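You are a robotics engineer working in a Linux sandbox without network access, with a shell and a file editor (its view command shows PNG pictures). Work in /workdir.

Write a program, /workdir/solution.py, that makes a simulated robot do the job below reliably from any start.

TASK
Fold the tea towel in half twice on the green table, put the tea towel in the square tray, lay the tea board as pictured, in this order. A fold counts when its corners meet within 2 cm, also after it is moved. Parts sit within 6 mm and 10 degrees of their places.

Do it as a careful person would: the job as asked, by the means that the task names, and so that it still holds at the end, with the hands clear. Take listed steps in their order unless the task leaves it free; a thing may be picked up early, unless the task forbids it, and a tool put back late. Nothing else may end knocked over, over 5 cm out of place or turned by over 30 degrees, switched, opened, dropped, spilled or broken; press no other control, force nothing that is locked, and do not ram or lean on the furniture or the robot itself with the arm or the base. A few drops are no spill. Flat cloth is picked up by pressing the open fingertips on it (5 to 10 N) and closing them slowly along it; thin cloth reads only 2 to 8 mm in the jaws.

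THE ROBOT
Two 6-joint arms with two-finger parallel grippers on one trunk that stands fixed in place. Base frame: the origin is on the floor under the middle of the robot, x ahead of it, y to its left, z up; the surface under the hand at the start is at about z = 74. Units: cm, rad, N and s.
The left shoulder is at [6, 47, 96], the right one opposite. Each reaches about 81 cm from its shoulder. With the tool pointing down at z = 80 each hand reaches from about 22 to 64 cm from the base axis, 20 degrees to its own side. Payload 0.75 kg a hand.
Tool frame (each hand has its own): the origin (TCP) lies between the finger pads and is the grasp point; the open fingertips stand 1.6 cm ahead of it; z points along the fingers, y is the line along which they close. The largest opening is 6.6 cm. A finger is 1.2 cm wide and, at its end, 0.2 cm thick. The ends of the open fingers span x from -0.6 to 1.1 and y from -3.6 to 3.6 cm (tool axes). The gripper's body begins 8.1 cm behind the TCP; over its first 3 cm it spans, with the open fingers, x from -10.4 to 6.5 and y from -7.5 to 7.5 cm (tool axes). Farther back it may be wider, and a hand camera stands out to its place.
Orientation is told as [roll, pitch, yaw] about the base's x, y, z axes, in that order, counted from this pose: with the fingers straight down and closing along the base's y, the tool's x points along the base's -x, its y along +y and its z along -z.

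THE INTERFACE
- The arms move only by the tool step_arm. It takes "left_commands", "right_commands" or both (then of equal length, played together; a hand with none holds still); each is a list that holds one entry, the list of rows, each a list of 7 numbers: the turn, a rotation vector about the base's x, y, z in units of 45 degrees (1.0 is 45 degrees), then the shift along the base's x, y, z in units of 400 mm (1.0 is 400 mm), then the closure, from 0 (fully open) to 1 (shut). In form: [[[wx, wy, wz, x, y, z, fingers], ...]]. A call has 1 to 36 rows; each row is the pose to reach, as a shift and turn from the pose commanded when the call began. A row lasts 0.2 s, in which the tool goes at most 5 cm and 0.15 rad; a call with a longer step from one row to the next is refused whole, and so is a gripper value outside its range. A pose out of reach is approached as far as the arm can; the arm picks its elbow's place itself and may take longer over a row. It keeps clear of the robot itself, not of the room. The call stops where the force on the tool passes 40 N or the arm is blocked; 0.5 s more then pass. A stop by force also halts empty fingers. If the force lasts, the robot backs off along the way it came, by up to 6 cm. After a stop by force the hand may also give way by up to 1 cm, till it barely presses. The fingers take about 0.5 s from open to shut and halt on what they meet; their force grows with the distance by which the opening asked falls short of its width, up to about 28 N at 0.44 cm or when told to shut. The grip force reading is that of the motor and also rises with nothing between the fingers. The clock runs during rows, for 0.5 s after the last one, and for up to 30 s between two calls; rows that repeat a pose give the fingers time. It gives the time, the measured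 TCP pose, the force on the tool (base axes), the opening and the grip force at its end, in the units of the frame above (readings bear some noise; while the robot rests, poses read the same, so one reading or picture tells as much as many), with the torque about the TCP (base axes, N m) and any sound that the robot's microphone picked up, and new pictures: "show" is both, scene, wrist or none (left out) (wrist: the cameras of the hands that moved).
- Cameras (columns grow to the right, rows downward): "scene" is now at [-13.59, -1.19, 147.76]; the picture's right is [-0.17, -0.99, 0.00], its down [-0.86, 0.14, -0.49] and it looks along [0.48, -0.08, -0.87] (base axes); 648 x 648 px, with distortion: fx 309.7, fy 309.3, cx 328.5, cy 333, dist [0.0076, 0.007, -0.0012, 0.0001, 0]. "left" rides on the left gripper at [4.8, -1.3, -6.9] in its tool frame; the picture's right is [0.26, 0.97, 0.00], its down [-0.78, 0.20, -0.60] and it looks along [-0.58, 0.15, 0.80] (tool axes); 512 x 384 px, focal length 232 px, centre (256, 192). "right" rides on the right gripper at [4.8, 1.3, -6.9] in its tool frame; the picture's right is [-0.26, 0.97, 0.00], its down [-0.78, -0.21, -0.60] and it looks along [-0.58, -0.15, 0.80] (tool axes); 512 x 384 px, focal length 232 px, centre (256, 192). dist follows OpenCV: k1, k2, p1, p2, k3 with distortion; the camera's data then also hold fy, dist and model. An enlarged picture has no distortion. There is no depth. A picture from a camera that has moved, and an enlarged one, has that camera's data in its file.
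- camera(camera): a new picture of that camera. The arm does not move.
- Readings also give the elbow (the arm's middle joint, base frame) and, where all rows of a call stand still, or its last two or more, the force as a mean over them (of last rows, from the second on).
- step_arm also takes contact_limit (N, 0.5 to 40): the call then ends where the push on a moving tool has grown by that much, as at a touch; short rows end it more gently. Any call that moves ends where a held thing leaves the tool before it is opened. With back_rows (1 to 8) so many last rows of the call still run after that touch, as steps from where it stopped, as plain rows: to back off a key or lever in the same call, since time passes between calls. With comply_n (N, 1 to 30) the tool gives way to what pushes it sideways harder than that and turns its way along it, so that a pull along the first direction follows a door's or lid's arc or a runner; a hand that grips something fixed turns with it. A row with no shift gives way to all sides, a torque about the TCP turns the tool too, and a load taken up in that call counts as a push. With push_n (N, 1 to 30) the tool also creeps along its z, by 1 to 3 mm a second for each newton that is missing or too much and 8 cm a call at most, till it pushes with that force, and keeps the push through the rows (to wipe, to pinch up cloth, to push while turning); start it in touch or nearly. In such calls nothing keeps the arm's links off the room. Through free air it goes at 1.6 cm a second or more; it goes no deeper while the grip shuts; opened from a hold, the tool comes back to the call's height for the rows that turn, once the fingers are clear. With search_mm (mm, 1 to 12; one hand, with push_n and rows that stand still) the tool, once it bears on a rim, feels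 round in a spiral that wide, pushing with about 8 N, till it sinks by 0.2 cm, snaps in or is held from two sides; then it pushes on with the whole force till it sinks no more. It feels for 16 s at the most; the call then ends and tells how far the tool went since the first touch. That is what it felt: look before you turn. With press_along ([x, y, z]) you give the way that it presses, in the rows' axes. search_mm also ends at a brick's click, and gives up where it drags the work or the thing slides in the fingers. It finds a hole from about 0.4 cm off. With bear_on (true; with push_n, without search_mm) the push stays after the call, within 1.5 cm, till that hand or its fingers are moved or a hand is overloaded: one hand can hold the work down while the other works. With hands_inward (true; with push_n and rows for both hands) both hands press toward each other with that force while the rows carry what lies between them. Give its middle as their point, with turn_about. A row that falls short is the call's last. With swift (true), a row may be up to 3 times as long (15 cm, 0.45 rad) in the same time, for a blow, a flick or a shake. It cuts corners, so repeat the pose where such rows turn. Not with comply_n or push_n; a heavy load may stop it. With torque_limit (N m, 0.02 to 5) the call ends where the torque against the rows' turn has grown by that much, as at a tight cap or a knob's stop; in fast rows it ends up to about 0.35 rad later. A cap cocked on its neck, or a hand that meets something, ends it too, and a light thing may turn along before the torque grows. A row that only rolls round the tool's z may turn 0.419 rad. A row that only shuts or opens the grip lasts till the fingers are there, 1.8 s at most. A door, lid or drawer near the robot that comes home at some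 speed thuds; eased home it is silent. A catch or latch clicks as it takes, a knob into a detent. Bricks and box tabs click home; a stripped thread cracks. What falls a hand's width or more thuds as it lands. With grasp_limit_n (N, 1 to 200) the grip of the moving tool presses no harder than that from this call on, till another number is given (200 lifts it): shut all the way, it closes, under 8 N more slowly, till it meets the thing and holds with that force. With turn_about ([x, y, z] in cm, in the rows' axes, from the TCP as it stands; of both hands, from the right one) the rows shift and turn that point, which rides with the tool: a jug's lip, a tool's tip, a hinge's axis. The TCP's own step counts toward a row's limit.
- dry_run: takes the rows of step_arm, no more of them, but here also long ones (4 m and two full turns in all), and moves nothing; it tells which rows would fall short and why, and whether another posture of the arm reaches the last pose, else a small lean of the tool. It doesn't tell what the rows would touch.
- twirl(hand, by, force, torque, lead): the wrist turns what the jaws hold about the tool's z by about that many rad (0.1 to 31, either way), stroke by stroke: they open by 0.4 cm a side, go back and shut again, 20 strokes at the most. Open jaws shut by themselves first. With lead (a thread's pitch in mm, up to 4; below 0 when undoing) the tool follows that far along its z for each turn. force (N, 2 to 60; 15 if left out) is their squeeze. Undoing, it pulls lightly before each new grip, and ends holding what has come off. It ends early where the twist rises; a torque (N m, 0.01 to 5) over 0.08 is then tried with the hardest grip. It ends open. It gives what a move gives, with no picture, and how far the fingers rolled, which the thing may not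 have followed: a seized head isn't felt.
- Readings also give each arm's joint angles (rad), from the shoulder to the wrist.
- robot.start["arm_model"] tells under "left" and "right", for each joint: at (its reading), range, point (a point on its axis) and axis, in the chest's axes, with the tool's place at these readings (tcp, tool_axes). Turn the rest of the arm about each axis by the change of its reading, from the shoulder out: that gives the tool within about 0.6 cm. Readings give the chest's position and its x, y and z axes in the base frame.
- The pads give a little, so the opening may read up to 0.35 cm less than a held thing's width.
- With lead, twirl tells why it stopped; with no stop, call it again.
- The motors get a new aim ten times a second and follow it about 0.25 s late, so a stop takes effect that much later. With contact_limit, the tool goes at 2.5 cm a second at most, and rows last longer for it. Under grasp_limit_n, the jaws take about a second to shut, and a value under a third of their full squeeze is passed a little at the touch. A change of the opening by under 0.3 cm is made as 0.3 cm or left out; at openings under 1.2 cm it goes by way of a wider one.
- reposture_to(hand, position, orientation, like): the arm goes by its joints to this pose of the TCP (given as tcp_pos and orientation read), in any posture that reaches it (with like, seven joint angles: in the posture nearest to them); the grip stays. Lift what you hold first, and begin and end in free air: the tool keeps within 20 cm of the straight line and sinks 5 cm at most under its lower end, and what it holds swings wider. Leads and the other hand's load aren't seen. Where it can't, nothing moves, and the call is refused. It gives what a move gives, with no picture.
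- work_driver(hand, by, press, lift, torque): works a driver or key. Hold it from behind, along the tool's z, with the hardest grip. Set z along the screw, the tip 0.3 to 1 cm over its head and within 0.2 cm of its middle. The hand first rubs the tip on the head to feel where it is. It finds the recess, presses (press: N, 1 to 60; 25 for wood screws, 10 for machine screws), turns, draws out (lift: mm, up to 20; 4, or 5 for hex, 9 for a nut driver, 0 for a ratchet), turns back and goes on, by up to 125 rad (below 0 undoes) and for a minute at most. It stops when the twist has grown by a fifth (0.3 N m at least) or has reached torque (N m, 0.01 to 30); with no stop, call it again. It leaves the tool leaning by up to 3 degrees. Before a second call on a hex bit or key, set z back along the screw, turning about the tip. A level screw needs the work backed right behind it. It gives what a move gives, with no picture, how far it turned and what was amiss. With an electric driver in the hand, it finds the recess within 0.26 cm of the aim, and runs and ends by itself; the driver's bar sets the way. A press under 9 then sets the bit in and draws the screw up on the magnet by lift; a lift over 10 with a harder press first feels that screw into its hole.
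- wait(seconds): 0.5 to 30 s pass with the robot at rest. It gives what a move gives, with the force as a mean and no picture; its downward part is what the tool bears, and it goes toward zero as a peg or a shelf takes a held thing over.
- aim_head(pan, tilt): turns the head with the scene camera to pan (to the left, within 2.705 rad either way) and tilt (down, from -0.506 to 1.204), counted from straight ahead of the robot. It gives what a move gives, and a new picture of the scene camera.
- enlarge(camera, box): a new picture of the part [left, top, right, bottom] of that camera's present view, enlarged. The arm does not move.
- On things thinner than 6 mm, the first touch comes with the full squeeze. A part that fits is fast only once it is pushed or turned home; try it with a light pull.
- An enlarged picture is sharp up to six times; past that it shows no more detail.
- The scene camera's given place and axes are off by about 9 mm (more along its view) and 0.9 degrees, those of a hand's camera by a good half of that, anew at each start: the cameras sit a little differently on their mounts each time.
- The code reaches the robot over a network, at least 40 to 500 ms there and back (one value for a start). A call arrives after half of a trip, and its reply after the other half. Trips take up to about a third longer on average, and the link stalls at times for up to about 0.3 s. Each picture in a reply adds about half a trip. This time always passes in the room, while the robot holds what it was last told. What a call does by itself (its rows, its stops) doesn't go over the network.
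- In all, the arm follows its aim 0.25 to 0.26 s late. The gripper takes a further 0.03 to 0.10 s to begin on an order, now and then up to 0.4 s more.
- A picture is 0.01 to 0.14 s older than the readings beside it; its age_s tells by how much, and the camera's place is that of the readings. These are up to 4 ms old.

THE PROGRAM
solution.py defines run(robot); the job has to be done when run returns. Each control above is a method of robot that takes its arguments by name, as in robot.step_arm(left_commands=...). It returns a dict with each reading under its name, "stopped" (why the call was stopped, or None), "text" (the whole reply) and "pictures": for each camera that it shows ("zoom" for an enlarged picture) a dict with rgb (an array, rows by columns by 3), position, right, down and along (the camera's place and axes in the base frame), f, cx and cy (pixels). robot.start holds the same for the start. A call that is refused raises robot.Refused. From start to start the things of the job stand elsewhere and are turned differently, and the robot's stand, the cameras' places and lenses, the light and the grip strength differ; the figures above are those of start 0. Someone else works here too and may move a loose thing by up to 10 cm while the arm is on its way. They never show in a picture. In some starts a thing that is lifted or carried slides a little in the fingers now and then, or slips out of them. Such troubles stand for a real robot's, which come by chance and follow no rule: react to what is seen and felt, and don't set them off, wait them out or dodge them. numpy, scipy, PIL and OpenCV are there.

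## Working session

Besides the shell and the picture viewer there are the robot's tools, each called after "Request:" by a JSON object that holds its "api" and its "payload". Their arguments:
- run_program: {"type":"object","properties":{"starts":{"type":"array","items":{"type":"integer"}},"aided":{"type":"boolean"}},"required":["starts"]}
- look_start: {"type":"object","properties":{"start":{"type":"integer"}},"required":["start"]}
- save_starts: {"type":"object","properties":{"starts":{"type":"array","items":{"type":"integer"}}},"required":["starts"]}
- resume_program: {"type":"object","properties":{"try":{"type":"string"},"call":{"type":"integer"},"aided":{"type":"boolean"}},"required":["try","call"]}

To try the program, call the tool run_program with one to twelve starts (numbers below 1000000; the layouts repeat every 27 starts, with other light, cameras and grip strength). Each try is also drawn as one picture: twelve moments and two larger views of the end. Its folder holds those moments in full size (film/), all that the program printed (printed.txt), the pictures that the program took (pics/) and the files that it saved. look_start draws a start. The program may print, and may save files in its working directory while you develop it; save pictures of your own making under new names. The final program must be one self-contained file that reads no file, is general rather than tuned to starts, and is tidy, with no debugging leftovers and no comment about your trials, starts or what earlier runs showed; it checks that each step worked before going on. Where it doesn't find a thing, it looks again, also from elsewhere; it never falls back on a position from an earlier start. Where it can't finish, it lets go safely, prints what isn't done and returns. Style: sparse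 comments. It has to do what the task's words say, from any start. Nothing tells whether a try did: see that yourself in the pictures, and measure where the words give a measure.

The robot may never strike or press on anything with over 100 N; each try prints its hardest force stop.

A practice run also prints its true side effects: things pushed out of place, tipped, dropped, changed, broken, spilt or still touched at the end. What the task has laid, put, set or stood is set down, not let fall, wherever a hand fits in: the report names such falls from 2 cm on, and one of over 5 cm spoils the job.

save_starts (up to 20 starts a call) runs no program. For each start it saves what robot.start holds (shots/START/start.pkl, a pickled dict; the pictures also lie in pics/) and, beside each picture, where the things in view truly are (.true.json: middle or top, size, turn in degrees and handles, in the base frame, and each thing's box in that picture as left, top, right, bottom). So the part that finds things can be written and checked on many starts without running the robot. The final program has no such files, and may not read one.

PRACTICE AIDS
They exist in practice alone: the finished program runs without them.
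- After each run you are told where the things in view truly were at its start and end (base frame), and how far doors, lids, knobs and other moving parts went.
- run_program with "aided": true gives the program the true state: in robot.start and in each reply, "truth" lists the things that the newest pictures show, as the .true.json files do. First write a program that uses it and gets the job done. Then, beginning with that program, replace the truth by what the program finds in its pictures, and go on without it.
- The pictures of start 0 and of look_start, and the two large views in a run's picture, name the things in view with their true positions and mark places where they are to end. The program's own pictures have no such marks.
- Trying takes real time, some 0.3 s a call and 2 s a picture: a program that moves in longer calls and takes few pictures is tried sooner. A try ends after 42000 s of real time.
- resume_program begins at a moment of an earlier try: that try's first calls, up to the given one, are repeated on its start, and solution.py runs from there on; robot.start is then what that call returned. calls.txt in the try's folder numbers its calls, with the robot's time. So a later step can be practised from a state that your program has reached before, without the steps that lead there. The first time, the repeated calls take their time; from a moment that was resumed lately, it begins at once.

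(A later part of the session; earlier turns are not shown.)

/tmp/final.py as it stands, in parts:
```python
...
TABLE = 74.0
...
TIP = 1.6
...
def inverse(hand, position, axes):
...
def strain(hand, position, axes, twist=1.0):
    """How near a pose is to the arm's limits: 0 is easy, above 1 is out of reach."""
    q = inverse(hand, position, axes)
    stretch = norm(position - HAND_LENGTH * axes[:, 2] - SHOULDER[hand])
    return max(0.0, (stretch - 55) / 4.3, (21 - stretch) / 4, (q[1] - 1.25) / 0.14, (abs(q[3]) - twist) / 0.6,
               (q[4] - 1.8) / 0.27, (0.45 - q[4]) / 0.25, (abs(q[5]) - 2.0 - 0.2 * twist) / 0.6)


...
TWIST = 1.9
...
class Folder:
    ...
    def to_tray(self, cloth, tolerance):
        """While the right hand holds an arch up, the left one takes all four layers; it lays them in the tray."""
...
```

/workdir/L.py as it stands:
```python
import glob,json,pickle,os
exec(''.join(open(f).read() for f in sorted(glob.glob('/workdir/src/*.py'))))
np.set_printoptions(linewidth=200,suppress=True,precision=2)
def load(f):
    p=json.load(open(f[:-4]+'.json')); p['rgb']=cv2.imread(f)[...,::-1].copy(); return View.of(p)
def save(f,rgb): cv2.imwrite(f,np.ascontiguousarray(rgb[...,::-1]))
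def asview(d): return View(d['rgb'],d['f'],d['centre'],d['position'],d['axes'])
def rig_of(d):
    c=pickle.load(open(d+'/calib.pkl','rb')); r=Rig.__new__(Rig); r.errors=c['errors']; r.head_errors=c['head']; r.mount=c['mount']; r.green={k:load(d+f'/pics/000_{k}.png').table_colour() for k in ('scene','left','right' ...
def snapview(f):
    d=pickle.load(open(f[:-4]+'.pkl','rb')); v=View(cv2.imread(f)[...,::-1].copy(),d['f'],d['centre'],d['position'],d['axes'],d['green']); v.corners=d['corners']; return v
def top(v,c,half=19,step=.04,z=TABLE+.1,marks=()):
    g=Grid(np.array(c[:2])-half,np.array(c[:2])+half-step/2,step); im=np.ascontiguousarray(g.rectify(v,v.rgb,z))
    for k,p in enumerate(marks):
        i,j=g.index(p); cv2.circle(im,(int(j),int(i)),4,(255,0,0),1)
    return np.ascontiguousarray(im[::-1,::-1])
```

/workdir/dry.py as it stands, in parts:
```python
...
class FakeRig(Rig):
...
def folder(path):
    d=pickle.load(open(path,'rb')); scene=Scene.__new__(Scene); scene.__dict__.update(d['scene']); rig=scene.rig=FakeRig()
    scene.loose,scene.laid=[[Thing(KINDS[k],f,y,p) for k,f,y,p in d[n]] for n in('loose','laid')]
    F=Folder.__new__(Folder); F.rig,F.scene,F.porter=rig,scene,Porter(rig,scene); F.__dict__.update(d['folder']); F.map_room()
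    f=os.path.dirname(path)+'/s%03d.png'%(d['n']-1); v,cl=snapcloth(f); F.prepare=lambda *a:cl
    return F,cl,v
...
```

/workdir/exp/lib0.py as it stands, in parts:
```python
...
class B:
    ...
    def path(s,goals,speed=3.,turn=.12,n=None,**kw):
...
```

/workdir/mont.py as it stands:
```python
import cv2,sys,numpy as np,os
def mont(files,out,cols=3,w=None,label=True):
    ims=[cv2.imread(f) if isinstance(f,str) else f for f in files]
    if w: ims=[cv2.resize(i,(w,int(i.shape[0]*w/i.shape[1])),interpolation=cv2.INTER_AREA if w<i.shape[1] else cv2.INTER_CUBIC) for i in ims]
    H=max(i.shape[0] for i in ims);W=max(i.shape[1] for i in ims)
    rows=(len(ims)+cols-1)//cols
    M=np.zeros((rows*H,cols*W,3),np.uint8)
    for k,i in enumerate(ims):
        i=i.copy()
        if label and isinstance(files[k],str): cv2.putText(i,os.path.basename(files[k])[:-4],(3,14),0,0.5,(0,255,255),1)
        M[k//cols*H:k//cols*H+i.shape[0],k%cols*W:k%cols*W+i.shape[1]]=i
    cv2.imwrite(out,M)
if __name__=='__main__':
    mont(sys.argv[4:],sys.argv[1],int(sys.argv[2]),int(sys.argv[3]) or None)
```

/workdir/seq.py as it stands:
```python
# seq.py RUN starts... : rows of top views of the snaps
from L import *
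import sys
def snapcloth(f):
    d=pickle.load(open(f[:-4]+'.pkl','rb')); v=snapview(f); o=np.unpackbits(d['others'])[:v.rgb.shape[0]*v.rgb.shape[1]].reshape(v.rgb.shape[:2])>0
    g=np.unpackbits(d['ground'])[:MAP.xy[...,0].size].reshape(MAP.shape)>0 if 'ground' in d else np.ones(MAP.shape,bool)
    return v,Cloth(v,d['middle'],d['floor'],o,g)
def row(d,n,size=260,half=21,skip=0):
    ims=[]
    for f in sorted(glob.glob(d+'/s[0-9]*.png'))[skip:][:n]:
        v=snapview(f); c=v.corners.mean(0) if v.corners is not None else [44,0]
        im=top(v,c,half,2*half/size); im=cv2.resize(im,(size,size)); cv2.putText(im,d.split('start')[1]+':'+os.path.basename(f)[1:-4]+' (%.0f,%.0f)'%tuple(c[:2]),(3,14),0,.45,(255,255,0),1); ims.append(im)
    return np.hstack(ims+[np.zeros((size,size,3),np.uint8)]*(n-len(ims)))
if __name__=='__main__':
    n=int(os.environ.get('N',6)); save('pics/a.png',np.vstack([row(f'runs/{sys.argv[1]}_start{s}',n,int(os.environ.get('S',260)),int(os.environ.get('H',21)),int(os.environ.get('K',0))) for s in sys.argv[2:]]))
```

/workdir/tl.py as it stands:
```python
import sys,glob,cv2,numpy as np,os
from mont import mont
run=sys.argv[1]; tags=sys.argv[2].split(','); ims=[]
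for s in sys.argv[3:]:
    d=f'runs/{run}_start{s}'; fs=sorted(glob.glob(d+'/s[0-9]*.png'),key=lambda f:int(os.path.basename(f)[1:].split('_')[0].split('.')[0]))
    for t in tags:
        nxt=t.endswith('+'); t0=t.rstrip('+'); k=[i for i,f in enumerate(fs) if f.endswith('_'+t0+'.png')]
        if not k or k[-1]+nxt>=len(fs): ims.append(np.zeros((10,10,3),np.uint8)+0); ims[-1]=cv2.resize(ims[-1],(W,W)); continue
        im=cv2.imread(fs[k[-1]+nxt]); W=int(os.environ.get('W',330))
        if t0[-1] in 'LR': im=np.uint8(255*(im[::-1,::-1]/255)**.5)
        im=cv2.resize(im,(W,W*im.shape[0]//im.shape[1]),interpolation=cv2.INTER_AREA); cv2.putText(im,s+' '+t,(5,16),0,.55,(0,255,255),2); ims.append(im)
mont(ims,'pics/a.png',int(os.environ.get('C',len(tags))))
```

View /workdir/pics/a.png

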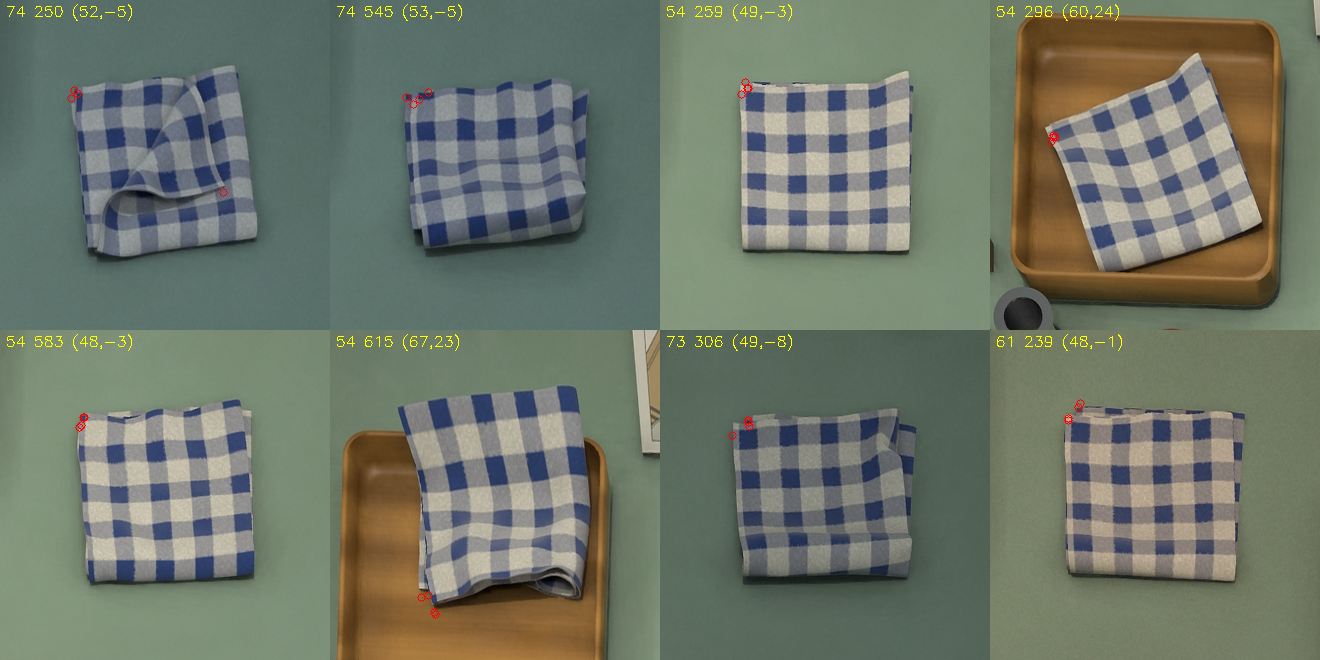

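```bash
cd /workdir; grep -n -E 'taking|carrying|@ t|@ stage|press ' runs/083_start54/log.txt | tail -28 | cut -c1-260; W=400 python3 tl.py 083 ttook,tland,tland+ 54; grep -h carrying runs/080_start*/log.txt runs/083_start*/log.txt
```

```text
119:   @ stage 2 A(54.7,4.3,z0.8) T(55.2,3.7,z0.6) U(55.2,3.8,z0.3) B(55.7,3.9,z0.1) [-0.  -0.   0.3 -0.2] 1.1 0.3 ev 0.56 corners [[41.7, 4.2], [41.4, -10.0], [55.6, -10.3], [55.7, 4.2]]
121:   taking 1.0 [[41.7, 4.2], [41.4, -10.0], [55.6, -10.3], [55.8, 4.3]]
122:   taking 0.7 [[37.8, 1.7], [37.8, -12.5], [52.1, -12.5], [52.1, 1.7]]
123:   carrying 1.0 0.65 -1.58 [ 0.42  0.   18.  ]
124:      press [ 0.13 -0.26  0.75]
125:      press [-0.44  0.22  0.49]
127:      press [-0.16  0.32  0.5 ]
130:   @ tin jaws 3.83 tips [50.1  0.5  1.3] A(54.4,4.4,z1.7) T(54.8,3.9,z1.0) U(54.6,4.1,z0.2) B(54.2,4.2,z0.1)
134:   @ ttook jaws 0.35 tips [50.3  1.6  0.9] A(55.4,4.6,z3.5) T(55.8,4.7,z2.2) U(55.2,4.9,z1.1) B(54.1,4.5,z0.1)
137:   @ tland jaws 0.35 tips [58.6 27.2  1.9] A(62.2,31.8,z4.7) T(62.1,32.3,z3.0) U(61.4,32.1,z1.8) B(60.7,31.4,z0.6)
142:   @ stage 3 A(61.9,33.0,z1.2) T(62.4,32.8,z0.9) U(62.3,32.8,z0.7) B(62.3,32.6,z0.6) [ 0.1  0.5 -0.  -0.9] 1.0 0.6 ev 0.52 corners [[50.1, 28.4], [54.2, 14.7], [68.1, 19.7], [62.7, 32.8]]
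242:   @ stage 1 A(26.7,4.1,z0.2) T(26.5,4.6,z0.5) U(54.8,4.2,z0.4) B(54.9,4.3,z0.2) [-0.3 13.8 -0.1 14.3] 0.3 0.3 ev 0.79 corners [[26.6, 4.6], [27.0, -9.3], [55.1, -9.8], [55.2, 4.3]]
246:      press [-0.12  0.09  0.56] [-0.16 -0.21  0.55]
251:      press [-0.24  0.3   0.54] [-0.32 -0.31  0.58]
252:      press [-0.09  0.36  0.52] [-0.18 -0.33  0.57]
259:   @ took jaws 3.78 0.24 tips [40.3  0.6  1.6] [40.9 -7.5  0.6] A(27.5,4.0,z0.1) T(27.3,4.2,z0.8) U(54.3,4.2,z0.4) B(54.3,4.3,z0.1)
263:   @ took jaws 0.24 0.26 tips [29.1  2.3  0.5] [40.8 -7.6  0.4] A(26.9,3.2,z1.0) T(26.8,3.2,z1.2) U(54.3,4.2,z0.4) B(54.3,4.3,z0.1)
267:   @ took jaws 0.24 0.22 tips [29.   2.5  0.3] [29.4 -7.4  0.7] A(26.8,3.3,z1.0) T(26.8,3.3,z1.2) U(54.3,4.2,z0.4) B(54.3,4.3,z0.2)
279:   @ stage 2 A(53.8,4.5,z0.9) T(53.7,4.6,z0.3) U(54.5,4.2,z0.3) B(54.5,4.3,z0.1) [-0.2  0.5  0.6  0. ] 0.5 0.7 ev 0.60 corners [[40.5, 3.8], [41.0, -10.2], [55.8, -9.9], [54.7, 5.0]]
281:   taking 0.9 [[40.5, 3.8], [41.0, -10.2], [55.8, -9.8], [54.7, 4.8]]
282:   taking 0.7 [[37.8, 1.7], [37.8, -12.5], [52.1, -12.5], [52.1, 1.7]]
283:   carrying 1.0 0.7 -1.5 [ 1.5  0.  18. ]
284:      press [-0.1  -0.31  0.72]
285:      press [-0.16  0.14  0.51]
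288:   @ tin jaws 3.81 tips [49.5  0.5  1.4] A(53.8,4.0,z2.2) T(53.4,4.4,z1.8) U(54.1,4.2,z1.2) B(53.5,4.2,z1.2)
292:   @ ttook jaws 0.37 tips [49.6  1.7  1.1] A(54.6,4.8,z3.8) T(54.0,5.5,z2.5) U(54.6,5.0,z1.9) B(53.1,4.7,z1.7)
295:   @ tland jaws 0.37 tips [62.3 23.4  7.5] A(59.2,28.8,z10.0) T(58.7,28.3,z8.7) U(58.6,28.2,z7.3) B(59.0,25.1,z4.9)
300:   @ stage 0 A(57.2,28.0,z1.0) T(57.4,28.1,z0.6) U(58.6,29.2,z0.7) B(58.8,28.6,z0.6) [0.  3.  0.  1.8] 1.2 1.0 ev 0.12 corners [[58.8, 28.9], [58.8, 14.6], [76.1, 15.5], [74.7, 29.7]]
   carrying 1.3 0.7 -1.47 [ 0.66  0.   18.  ]
   carrying 0.4 0.65 -1.28 [ 0.06  0.   18.  ]
   carrying 0.3 0.7 -1.54 [-0.3  0.  18. ]
   carrying 1.6 0.75 -1.62 [ 1.02  0.   18.  ]
   carrying 1.2 0.65 -1.5 [ 0.42  0.   18.  ]
   carrying 0.3 0.7 -1.58 [ 0.06  0.   18.  ]
   carrying 1.3 0.75 -1.57 [ 1.62  0.   18.  ]
   carrying 0.5 0.75 -1.56 [ 0.06  0.   18.  ]
   carrying 0.6 0.7 -1.6 [ 0.06  0.   18.  ]
   carrying 1.0 0.65 -1.58 [ 0.42  0.   18.  ]
   carrying 1.0 0.7 -1.5 [ 1.5  0.  18. ]
   carrying 0.1 0.65 -1.61 [ 0.06  0.   18.  ]
   carrying 0.3 0.65 -1.41 [-0.06  0.   18.  ]
   carrying 0.4 0.65 -1.45 [ 0.06  0.   18.  ]
```

View /workdir/pics/a.png

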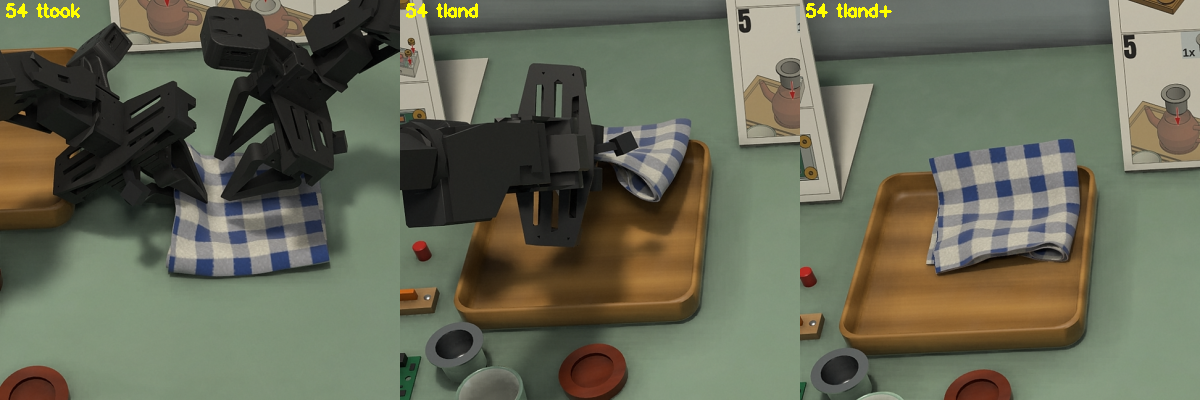

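```bash
cd /workdir; sed -n 288,299p runs/083_start54/log.txt | cut -c1-250; grep -n -E '^ *60[0-9]' runs/083_start54/calls.txt | cut -c1-260; grep -h -i 'stop' runs/08[03]_start*/log.txt | cut -c1-200 | sort | uniq -c | sort -rn | head -40
```

```text
   @ tin jaws 3.81 tips [49.5  0.5  1.4] A(53.8,4.0,z2.2) T(53.4,4.4,z1.8) U(54.1,4.2,z1.2) B(53.5,4.2,z1.2)
#598 t=1254.4 rt=7754 SNAP tinL [[54.2, 4.2, 75.3], [53.4, 4.4, 75.9], [53.8, 4.0, 76.2], [53.5, 4.2, 75.2]] open 0.23 top 78.1 jaws [3.81, 4.42]
   jaws [0.37]
#601 t=1259.9 rt=7788 SNAP ttook [[54.6, 5.0, 75.9], [54.0, 5.5, 76.5], [54.6, 4.8, 77.8], [53.1, 4.7, 75.7]] open 0.24 top 78.1 jaws [0.37, 4.73]
   @ ttook jaws 0.37 tips [49.6  1.7  1.1] A(54.6,4.8,z3.8) T(54.0,5.5,z2.5) U(54.6,5.0,z1.9) B(53.1,4.7,z1.7)
#602 t=1259.9 rt=7792 SNAP ttookL [[54.6, 5.0, 75.9], [54.0, 5.5, 76.5], [54.6, 4.8, 77.8], [53.1, 4.7, 75.7]] open 0.24 top 78.1 jaws [0.37, 4.73]
#606 t=1277.3 rt=7909 SNAP tland [[58.6, 28.2, 81.3], [58.7, 28.3, 82.7], [59.2, 28.8, 84.0], [59.0, 25.1, 78.9]] open 0.21 top 84.4 jaws [0.37, 6.51]
   @ tland jaws 0.37 tips [62.3 23.4  7.5] A(59.2,28.8,z10.0) T(58.7,28.3,z8.7) U(58.6,28.2,z7.3) B(59.0,25.1,z4.9)
#584-610 t=1287.3 rt=7934 to_tray  4 -> None
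#615 t=1288.6 rt=7947 SNAP [[58.6, 29.2, 0.7], [57.4, 28.1, 0.6], [57.2, 28.0, 1.0], [58.8, 28.6, 0.6]] top 79.2
STATE st616 call 616 t 1294.1
   area 0.30
600:600 1259.9 s step_arm
601:601 1260.3 s enlarge
602:602 1260.9 s camera
603:603 1266.2 s step_arm
604:604 1273.9 s step_arm
605:605 1277.3 s step_arm
606:606 1277.7 s enlarge
607:607 1279.6 s step_arm
608:608 1281.7 s step_arm
609:609 1283.2 s step_arm
      1    [call 77 stopped] stopped in row 7 (left hand): the held thing left the tool; the commanded pose is now the 
      1    [call 618 stopped] stopped in row 3 (left hand): the held thing left the tool; the commanded pose is now the 
      1    [call 593 stopped] stopped in row 3 (left hand): the held thing left the tool; the commanded pose is now the 
      1    [call 586 stopped] stopped in row 5 (right hand): the held thing left the tool; the commanded pose is now the
      1    [call 585 stopped] stopped in row 8 (right hand): the held thing left the tool; the commanded pose is now the
      1    [call 578 stopped] stopped in row 4 (right hand): the held thing left the tool; the commanded pose is now the
      1    [call 521 stopped] stopped in row 5 (right hand): the held thing left the tool; the commanded pose is now the
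      1    [call 447 stopped] stopped in row 5 (left hand): the held thing left the tool; the commanded pose is now the 
      1    [call 421 stopped] stopped in row 4 (left hand): the held thing left the tool; the commanded pose is now the 
      1    [call 382 stopped] stopped in row 3 (right hand): the held thing left the tool; the commanded pose is now the
      1    [call 338 stopped] stopped in row 2 (right hand): the force on the tool passed its limit at 40 N (the reading
      1    [call 332 stopped] stopped in row 5 (left hand): the held thing left the tool; the commanded pose is now the 
      1    [call 319 stopped] stopped in row 5 (right hand): the held thing left the tool; the commanded pose is now the
      1    [call 150 stopped] stopped in row 5 (left hand): the held thing left the tool; the commanded pose is now the 
      1    [call 119 stopped] stopped in row 3 (right hand): the held thing left the tool; the commanded pose is now the
```

```bash
cd /workdir; cat dry.py; sed -n 95,150p src/a_core.py; sed -n 1,80p exp/dev.py | cut -c1-220
```

```text
# dry runs of Folder steps on saved states with a teleporting rig
from L import *
import time,sys
from seq import snapcloth
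class FakeRig(Rig):
    def __init__(s):
        s.closure={h:0. for h in HANDS}; s.P={h:(PARK[h],tool(bearing(h,PARK[h]))) for h in HANDS}; s.worst=0; s.rows=0
    def pose(s,h): return s.P[h]
    def opening(s,h): return max(0.4,JAW*(1-s.closure[h]))
    def play(s,tracks,**o):
        for h,r in tracks.items():
            s.P[h]=r[-1][:2]; s.closure[h]=r[-1][2]; s.worst=max(s.worst,*(strain(h,p,a) for p,a,_ in r))
        s.rows+=len(r)
def folder(path):
    d=pickle.load(open(path,'rb')); scene=Scene.__new__(Scene); scene.__dict__.update(d['scene']); rig=scene.rig=FakeRig()
    scene.loose,scene.laid=[[Thing(KINDS[k],f,y,p) for k,f,y,p in d[n]] for n in('loose','laid')]
    F=Folder.__new__(Folder); F.rig,F.scene,F.porter=rig,scene,Porter(rig,scene); F.__dict__.update(d['folder']); F.map_room()
    f=os.path.dirname(path)+'/s%03d.png'%(d['n']-1); v,cl=snapcloth(f); F.prepare=lambda *a:cl
    return F,cl,v
def states(run,s): return sorted(glob.glob(f'runs/{run}_start{s}/st*.pkl'),key=lambda p:int(p.split('/st')[-1][:-4]))
    lean = unit(side) * np.arctan2(norm(side), -axes[2, 2])
    yaw = angle_of((turn(-lean) @ axes @ FINGERS_DOWN)[:, 0])
    q = inverse(hand, position, axes)
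    middle = q[0] - 0.3 * q[5]
    return np.append(lean[:2], middle + wrap(yaw - middle))


def forward(hand, q):
    waist = rz(q[0])
    forearm = waist @ ry(q[1] + q[2] - np.pi / 2)
    wrist = SHOULDER[hand] + UPPER_ARM * (waist @ ry(q[1]))[:, 2] + FOREARM * forearm[:, 0]
    axes = forearm @ rx(q[3]) @ ry(q[4]) @ rx(q[5]) @ FLANGE
    return wrist + HAND_LENGTH * axes[:, 2], axes


def inverse(hand, position, axes):
    wrist = position - HAND_LENGTH * axes[:, 2] - SHOULDER[hand]
    waist = angle_of(wrist)
    cosine = (wrist @ wrist - UPPER_ARM ** 2 - FOREARM ** 2) / (2 * UPPER_ARM * FOREARM)
    elbow = np.arccos(np.clip(cosine, -1, 1))
    shoulder = (np.arctan2(norm(wrist[:2]), wrist[2])
                - np.arctan2(FOREARM * np.sin(elbow), UPPER_ARM + FOREARM * np.cos(elbow)))
    m = (rz(waist) @ ry(shoulder + elbow - np.pi / 2)).T @ axes @ FLANGE.T
    return np.array([waist, shoulder, elbow, np.arctan2(m[1, 0], -m[2, 0]),
                     np.arccos(np.clip(m[0, 0], -1, 1)), np.arctan2(m[0, 1], m[0, 2])])


# An arm's errors: six encoder offsets, turn and shift of its camera, shift and tilt of its base, the shoulder's sag.
ARM_SPREAD = np.r_[0.012, 0.008, 0.008, 0.04, 0.03, 0.05, [0.007] * 3, [0.4] * 3, 0.45, 0.25, 0.12, 0.003, 0.003, 0.001]
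ARM_USUAL = np.r_[np.zeros(17), 0.0015]


def joint_errors(q, errors):
    moment = np.sin(q[1]) + 0.7 * np.sin(q[1] + q[2]) + 0.2 * np.sin(q[1] + q[2] + q[4])
    return errors[:6] + [0, errors[17] * moment, 0, 0, 0, 0]


def true_pose(hand, position, axes, errors):
    q = inverse(hand, position, axes)
    position, axes = forward(hand, q + joint_errors(q, errors))
    tilt = turn([errors[15], errors[16], 0])
    return SHOULDER[hand] + errors[12:15] + tilt @ (position - SHOULDER[hand]), tilt @ axes


def nominal_pose(hand, position, axes, errors):
    tilt = turn([errors[15], errors[16], 0]).T
    q = inverse(hand, SHOULDER[hand] + tilt @ (position - SHOULDER[hand] - errors[12:15]), tilt @ axes)
    return forward(hand, q - joint_errors(q, errors))


def friction(q):
    """How far each joint trails its aim while it slides."""
    return np.array([0.0027, 0.0128 + 0.0116 * abs(np.sin(q[1])), 0.008, 0.0015, 0.004, 0.0026])


def sag(q):


import pickle, time, sys
np.set_printoptions(linewidth=200,suppress=True,precision=2)
_log=open('log.txt','w'); _t0=time.time()
def log(*a): print(*a,file=_log,flush=True)
class Spy:
    def __init__(s,robot): s._r=robot; s.start=robot.start; s.Refused=robot.Refused; s.n=0; s.truth={}; s.t=0; s._note(robot.start)
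    def _note(s,r):
        s.t=r.get('time_s',s.t)
        if r.get('truth'):
            s.things=r['truth']; s.truth.update({t['name']:t for t in r['truth']})
    def __getattr__(s,k):
        f=getattr(s._r,k)
        def g(**kw):
            r=f(**kw); s.n+=1; s._note(r)
            if r.get('stopped'): log('   [call',s.n,'stopped]',r['stopped'][:90])
            return r
        return g
def say(rig,h,tag=''):
    l=rig.reading; p,R=rig.pose(h)
    log(f'#{rig.robot.n} t={rig.robot.t} rt={time.time()-_t0:.0f}',tag,h,p,lean_and_yaw(h,p,R),'F',l[h+'_ft_force'],'open',l[h+'_opening'],l[h+'_grip_force'])
_adj=adjust
def adjust(rig,s,b):
    b,m=_adj(rig,s,b); log('adjust',b,[c[0][0] for c in s],m); return b,m
def dump_cal(rig,board,**kw):
    pickle.dump(dict(errors=rig.errors,head=rig.head_errors,board=board,mount=rig.mount,lens=rig.lens['scene'].__dict__,**kw),open('calib.pkl','wb'))
import functools, traceback
def trace(cls,*names):
    for name in names:
        def wrapit(f,name=name):
            @functools.wraps(f)
            def g(self,*a,**k):
                def sh(x):
                    if isinstance(x,Thing): return f'{x.kind.name}{x.foot}y{x.yaw:.2f}p{x.proof:.2f}'
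                    if isinstance(x,Kind): return x.name
                    if isinstance(x,Cloth): return ''
                    if isinstance(x,Plan): return f'<{x.hand} c{x.cost:.1f} l{np.degrees(x.lean):.0f} {np.degrees(x.taking):.0f}>{np.degrees(x.setting):.0f}>'
                    if isinstance(x,np.ndarray): return str(x) if x.size<9 else '.'
                    if isinstance(x,(tuple,list)): return '('+','.join(map(sh,x))+')'
                    if callable(x): return 'f'
                    if isinstance(x,float): return f'{x:.2f}'
                    return str(x)[:60]
                rb=self.rig.robot; pre=' '.join(map(sh,a)); n0=rb.n
                r=f(self,*a,**k)
                log(f'#{n0}-{rb.n} t={rb.t} rt={time.time()-_t0:.0f} {name} {pre} -> {sh(r)}')
                return r
            return g
        setattr(cls,name,wrapit(getattr(cls,name)))
def begin(robot):
    robot=Spy(robot); rig=Rig(robot); rig.park(); rig.aim_head(-0.08,0.87); pano=rig.raw_panorama(); board=calibrate(rig,pano)
    scene=Scene(rig,board,rig.calibrated('scene',pano)); dump_cal(rig,board,pano=pano.__dict__)
    log('scene',board,scene.tray,[(t.kind.name,t.foot[:2],round(t.proof,2)) for t in scene.loose])
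    b=robot.truth.get('bamboo tea board'); robot.gauge=np.array(b['centre'][:2])-board[:2] if b else np.zeros(2); log('gauge',robot.gauge)
    return robot,rig,scene
KN={'cup stand':'cup stand','cup':'celadon cup','pot':'small clay pot','infuser':'steel infuser','lid':'clay lid'}
def true_of(rig,scene,kind,foot):
    T=[t for t in getattr(rig.robot,'things',[]) if t['name']==KN[kind.name]]
    if not T: return None
    t=min(T,key=lambda t:norm(np.array(t['centre'][:2])-foot[:2]))
    return np.r_[np.array(t['centre'][:2])-rig.robot.gauge,t['foot_top_z'][0]],t.get('tilt')
def watch_porter():
    trace(Porter,'approach','take','carry','lay','set_aside','search')
    for name in ('observe','in_hand'):
        def w(f,name=name):
            def g(self,hand,a,*b):
                r=f(self,hand,a,*b); kind=a if b else a.kind; exp=b[0] if b else a.foot; got=r if b else (r.foot if r else None)
                t=true_of(self.rig,self.scene,kind,exp)
                log(f'   #{self.rig.robot.n} {name} {kind.name} exp',exp,'seen-exp',None if got is None else got-exp,'true-exp',t and t[0]-exp,'tilt',t and t[1],'' if b or not r else f'proof {r.proof:.2f} yaw {r.yaw:.2f}
                return r
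            return g
        setattr(Porter,name,w(getattr(Porter,name)))
    def wg(f):
        def g(self,hand,position=None,axes=None,opening=None,**k):
            r=f(self,hand,position,axes,opening,**k)
            if position is not None: log('      go',position,'err',self.position(hand)-position)
            return r
        return g
    Rig.go=wg(Rig.go)
def final_report(rig,scene):
```

```bash
cd /workdir; cat > d20.py <<'E'
from dry import *
F,cl,v=folder('runs/083_start54/st584.pkl')
class R(FakeRig):
    def play(s,tracks,**o):
        if 'left' in tracks and s.closure['left']==1:
            print('call',len(tracks['left']))
            for p,a,c in tracks['left']: print('  ',np.round(p+TIP*a[:,2]-[0,0,TABLE],1),np.round(inverse('left',p,a),2),round(strain('left',p,a,TWIST),2))
        return FakeRig.play(s,tracks,**o)
F.rig=R()
F.to_tray(cl,4)
print(F.scene.tray)
E
python3 d20.py 2>&1 | tail -90; python3 - <<'E'
import pickle
d=pickle.load(open('/workdir/shots/0/start.pkl','rb'))
for j in d['arm_model']['left']['joints'] if isinstance(d['arm_model']['left'],dict) and 'joints' in d['arm_model']['left'] else [d['arm_model']['left']]: print(j)
E
```

```text
call 35
   [49.3  1.7  1.7] [-0.64  1.14  1.01 -0.83  0.69 -0.03] 0.0
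   [49.3  1.5  3. ] [-0.65  1.12  0.99 -0.75  0.72 -0.11] 0.0
   [49.2  0.8  4.7] [-0.66  1.09  0.98 -0.77  0.73 -0.12] 0.0
   [49.   0.   6.5] [-0.67  1.07  0.98 -0.78  0.74 -0.13] 0.0
   [48.9 -0.7  8.2] [-0.67  1.05  0.97 -0.79  0.75 -0.14] 0.0
   [48.8 -1.4 10. ] [-0.68  1.03  0.96 -0.8   0.76 -0.15] 0.0
   [48.8 -1.6 11.8] [-0.68  1.    0.94 -0.77  0.79 -0.2 ] 0.0
   [48.7 -1.9 13.7] [-0.69  0.98  0.91 -0.74  0.82 -0.24] 0.0
   [48.7 -2.1 15.5] [-0.69  0.96  0.88 -0.71  0.86 -0.29] 0.0
   [48.6 -2.4 17.3] [-0.7   0.95  0.85 -0.68  0.89 -0.34] 0.05
   [48.6 -2.6 19.2] [-0.7   0.94  0.8  -0.65  0.93 -0.38] 0.17
   [48.5 -2.8 21. ] [-0.7   0.93  0.75 -0.63  0.98 -0.43] 0.31
   [49.7 -1.8 21. ] [-0.69  0.92  0.75 -0.57  0.97 -0.51] 0.31
   [50.8 -0.7 20.9] [-0.68  0.92  0.75 -0.51  0.96 -0.58] 0.31
   [52.   0.4 20.9] [-0.67  0.91  0.75 -0.46  0.95 -0.66] 0.31
   [53.1  1.4 20.8] [-0.66  0.91  0.75 -0.4   0.94 -0.74] 0.32
   [54.3  2.5 20.8] [-0.65  0.91  0.75 -0.35  0.93 -0.82] 0.32
   [55.4  3.6 20.8] [-0.65  0.91  0.75 -0.29  0.92 -0.9 ] 0.32
   [56.6  4.6 20.8] [-0.64  0.91  0.75 -0.24  0.9  -0.98] 0.32
   [57.7  5.7 20.8] [-0.63  0.91  0.75 -0.18  0.89 -1.06] 0.32
   [58.9  6.8 20.7] [-0.62  0.91  0.75 -0.13  0.87 -1.14] 0.32
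   [60.   7.8 20.7] [-0.61  0.91  0.75 -0.07  0.85 -1.22] 0.32
   [61.2  8.9 20.7] [-0.6   0.91  0.75 -0.01  0.83 -1.3 ] 0.32
   [62.3 10.  20.7] [-0.59  0.92  0.75  0.05  0.81 -1.39] 0.32
   [63.5 11.  20.8] [-0.58  0.92  0.75  0.11  0.79 -1.47] 0.32
   [64.6 12.1 20.8] [-0.57  0.93  0.75  0.17  0.77 -1.56] 0.32
   [65.8 13.2 20.8] [-0.57  0.94  0.75  0.24  0.75 -1.66] 0.33
   [66.9 14.3 20.8] [-0.56  0.95  0.74  0.31  0.73 -1.75] 0.34
   [68.  15.3 20.8] [-0.55  0.96  0.74  0.37  0.71 -1.85] 0.35
   [69.2 16.4 20.9] [-0.54  0.97  0.73  0.45  0.69 -1.95] 0.37
   [70.3 17.5 20.9] [-0.52  0.99  0.72  0.52  0.67 -2.06] 0.39
   [71.4 18.5 20.9] [-0.51  1.    0.71  0.6   0.65 -2.17] 0.41
   [72.5 19.6 21. ] [-0.5   1.02  0.7   0.68  0.63 -2.28] 0.45
   [73.7 20.7 21. ] [-0.49  1.05  0.68  0.76  0.62 -2.39] 0.49
   [73.7 20.7 21. ] [-0.49  1.05  0.68  0.76  0.62 -2.39] 0.49
call 19
   [73.7 20.7 19.5] [-0.49  1.06  0.69  0.77  0.6  -2.41] 0.47
   [73.7 20.7 18. ] [-0.49  1.08  0.7   0.78  0.59 -2.43] 0.45
   [73.7 20.7 16.5] [-0.49  1.1   0.7   0.78  0.58 -2.44] 0.44
   [73.7 20.7 15. ] [-0.49  1.13  0.7   0.79  0.57 -2.45] 0.44
   [72.3 21.  14.1] [-0.49  1.09  0.78  0.75  0.57 -2.44] 0.25
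   [70.9 21.4 13.1] [-0.49  1.06  0.84  0.71  0.57 -2.41] 0.07
   [69.5 21.7 12.2] [-0.49  1.03  0.9   0.67  0.58 -2.39] 0.01
   [68.1 22.1 11.3] [-0.49  1.    0.96  0.62  0.59 -2.36] 0.0
   [66.7 22.4 10.4] [-0.49  0.97  1.05  0.69  0.54 -2.44] 0.1
   [65.4 22.7  9.4] [-0.5   0.94  1.14  0.76  0.5  -2.53] 0.25
   [64.1 23.1  8.5] [-0.51  0.92  1.22  0.85  0.46 -2.63] 0.42
   [63.  23.3  7.7] [-0.52  0.9   1.31  1.07  0.42 -2.86] 0.8
   [62.  23.6  6.9] [-0.53  0.89  1.39  1.31  0.4  -3.12] 1.24
   [60.9 23.8  6.1] [-0.54  0.89  1.47  1.56  0.41  2.89] 0.86
   [59.9 24.1  5.3] [-0.56  0.89  1.53  1.78  0.44  2.66] 0.46
   [58.7 24.4  4.1] [-0.56  0.88  1.56  1.73  0.42  2.7 ] 0.53
   [57.6 24.7  3. ] [-0.56  0.88  1.58  1.67  0.39  2.75] 0.61
   [56.9 24.9  2.2] [-0.54  0.88  1.54  1.28  0.35  3.14] 1.27
   [56.2 25.   1.5] [-0.52  0.88  1.5   0.86  0.37 -2.72] 0.57
call 4
   [56.6 25.   1.6] [-0.52  0.89  1.48  0.83  0.37 -2.7 ] 0.53
   [56.9 24.9  1.7] [-0.51  0.89  1.47  0.81  0.38 -2.67] 0.48
   [57.3 24.9  1.8] [-0.51  0.9   1.45  0.79  0.39 -2.65] 0.44
   [57.6 24.8  1.9] [-0.51  0.91  1.43  0.77  0.39 -2.62] 0.4
[59.23 24.44  1.54]
{'at': [0.90652, 0.30212, 0.0, 1.20498, 0.0, 1.64899, 0.90513], 'range': [[-3.05433, 3.05433], [-1.81514, 1.22173], [0.0, 0.0], [0.03491, 3.10669], [-3.05433, 3.05433], [-1.8326, 2.19911], [-3.05433, 3.05433]], 'point': [[6.0, 47.0, -4.8], [6.0, 47.0, 0.0], [6.0, 47.0, 0.0], [15.01, 35.5, 26.87], [27.31, 19.78, 28.14], [33.46, 11.92, 28.78], [33.37, 12.04, 18.31]], 'axis': [[0.0, 0.0, -1.0], [0.7874, 0.6164, 0.0], [0.0, 0.0, 0.0], [0.7874, 0.6164, 0.0], [-0.6152, 0.7858, -0.0637], [0.7874, 0.6164, 0.0], [0.0088, -0.0113, 0.9999]], 'slides': [False, False, False, False, False, False, False], 'tcp': [33.29, 12.15, 8.81], 'tool_axes': [[-1.0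, 0.0007, 0.0081], [0.0008, 0.9999, 0.0113], [-0.008, 0.0113, -0.9999]]}
```

```bash
cd /workdir; cat > d21.py <<'E'
import sys,glob,cv2,numpy as np,os
from mont import mont
run=sys.argv[1]; ims=[]; W=330
for a in sys.argv[2:]:
    s,k=a.split(':'); k=int(k)
    d=f'runs/{run}_start{s}'; fs=sorted(glob.glob(d+'/s[0-9]*.png'),key=lambda f:int(os.path.basename(f)[1:].split('_')[0].split('.')[0]))
    i=[j for j,f in enumerate(fs) if f.endswith('_riseL.png')][k]
    sel=[fs[i]]+[f for f in fs[i:i+12] if f.endswith('_inL.png')][:1]+[f for f in fs[i:i+12] if f.endswith('_tookL.png')][1:2]+[f for f in fs[i:i+12] if f.endswith('_took.png')][1:2]
    for f in sel+[None]*(4-len(sel)):
        if f is None: ims.append(np.zeros((250,W,3),np.uint8)); continue
        im=cv2.imread(f)
        if f.endswith('L.png'): im=np.uint8(255*(im[::-1,::-1]/255)**.5)
        im=cv2.resize(im,(W,250),interpolation=cv2.INTER_AREA); cv2.putText(im,s+' '+os.path.basename(f),(5,16),0,.55,(0,255,255),2); ims.append(im)
mont(ims,'pics/a.png',4)
E
python3 d21.py 083 74:0 76:0 55:0 71:0
```

```text
(no output)
```

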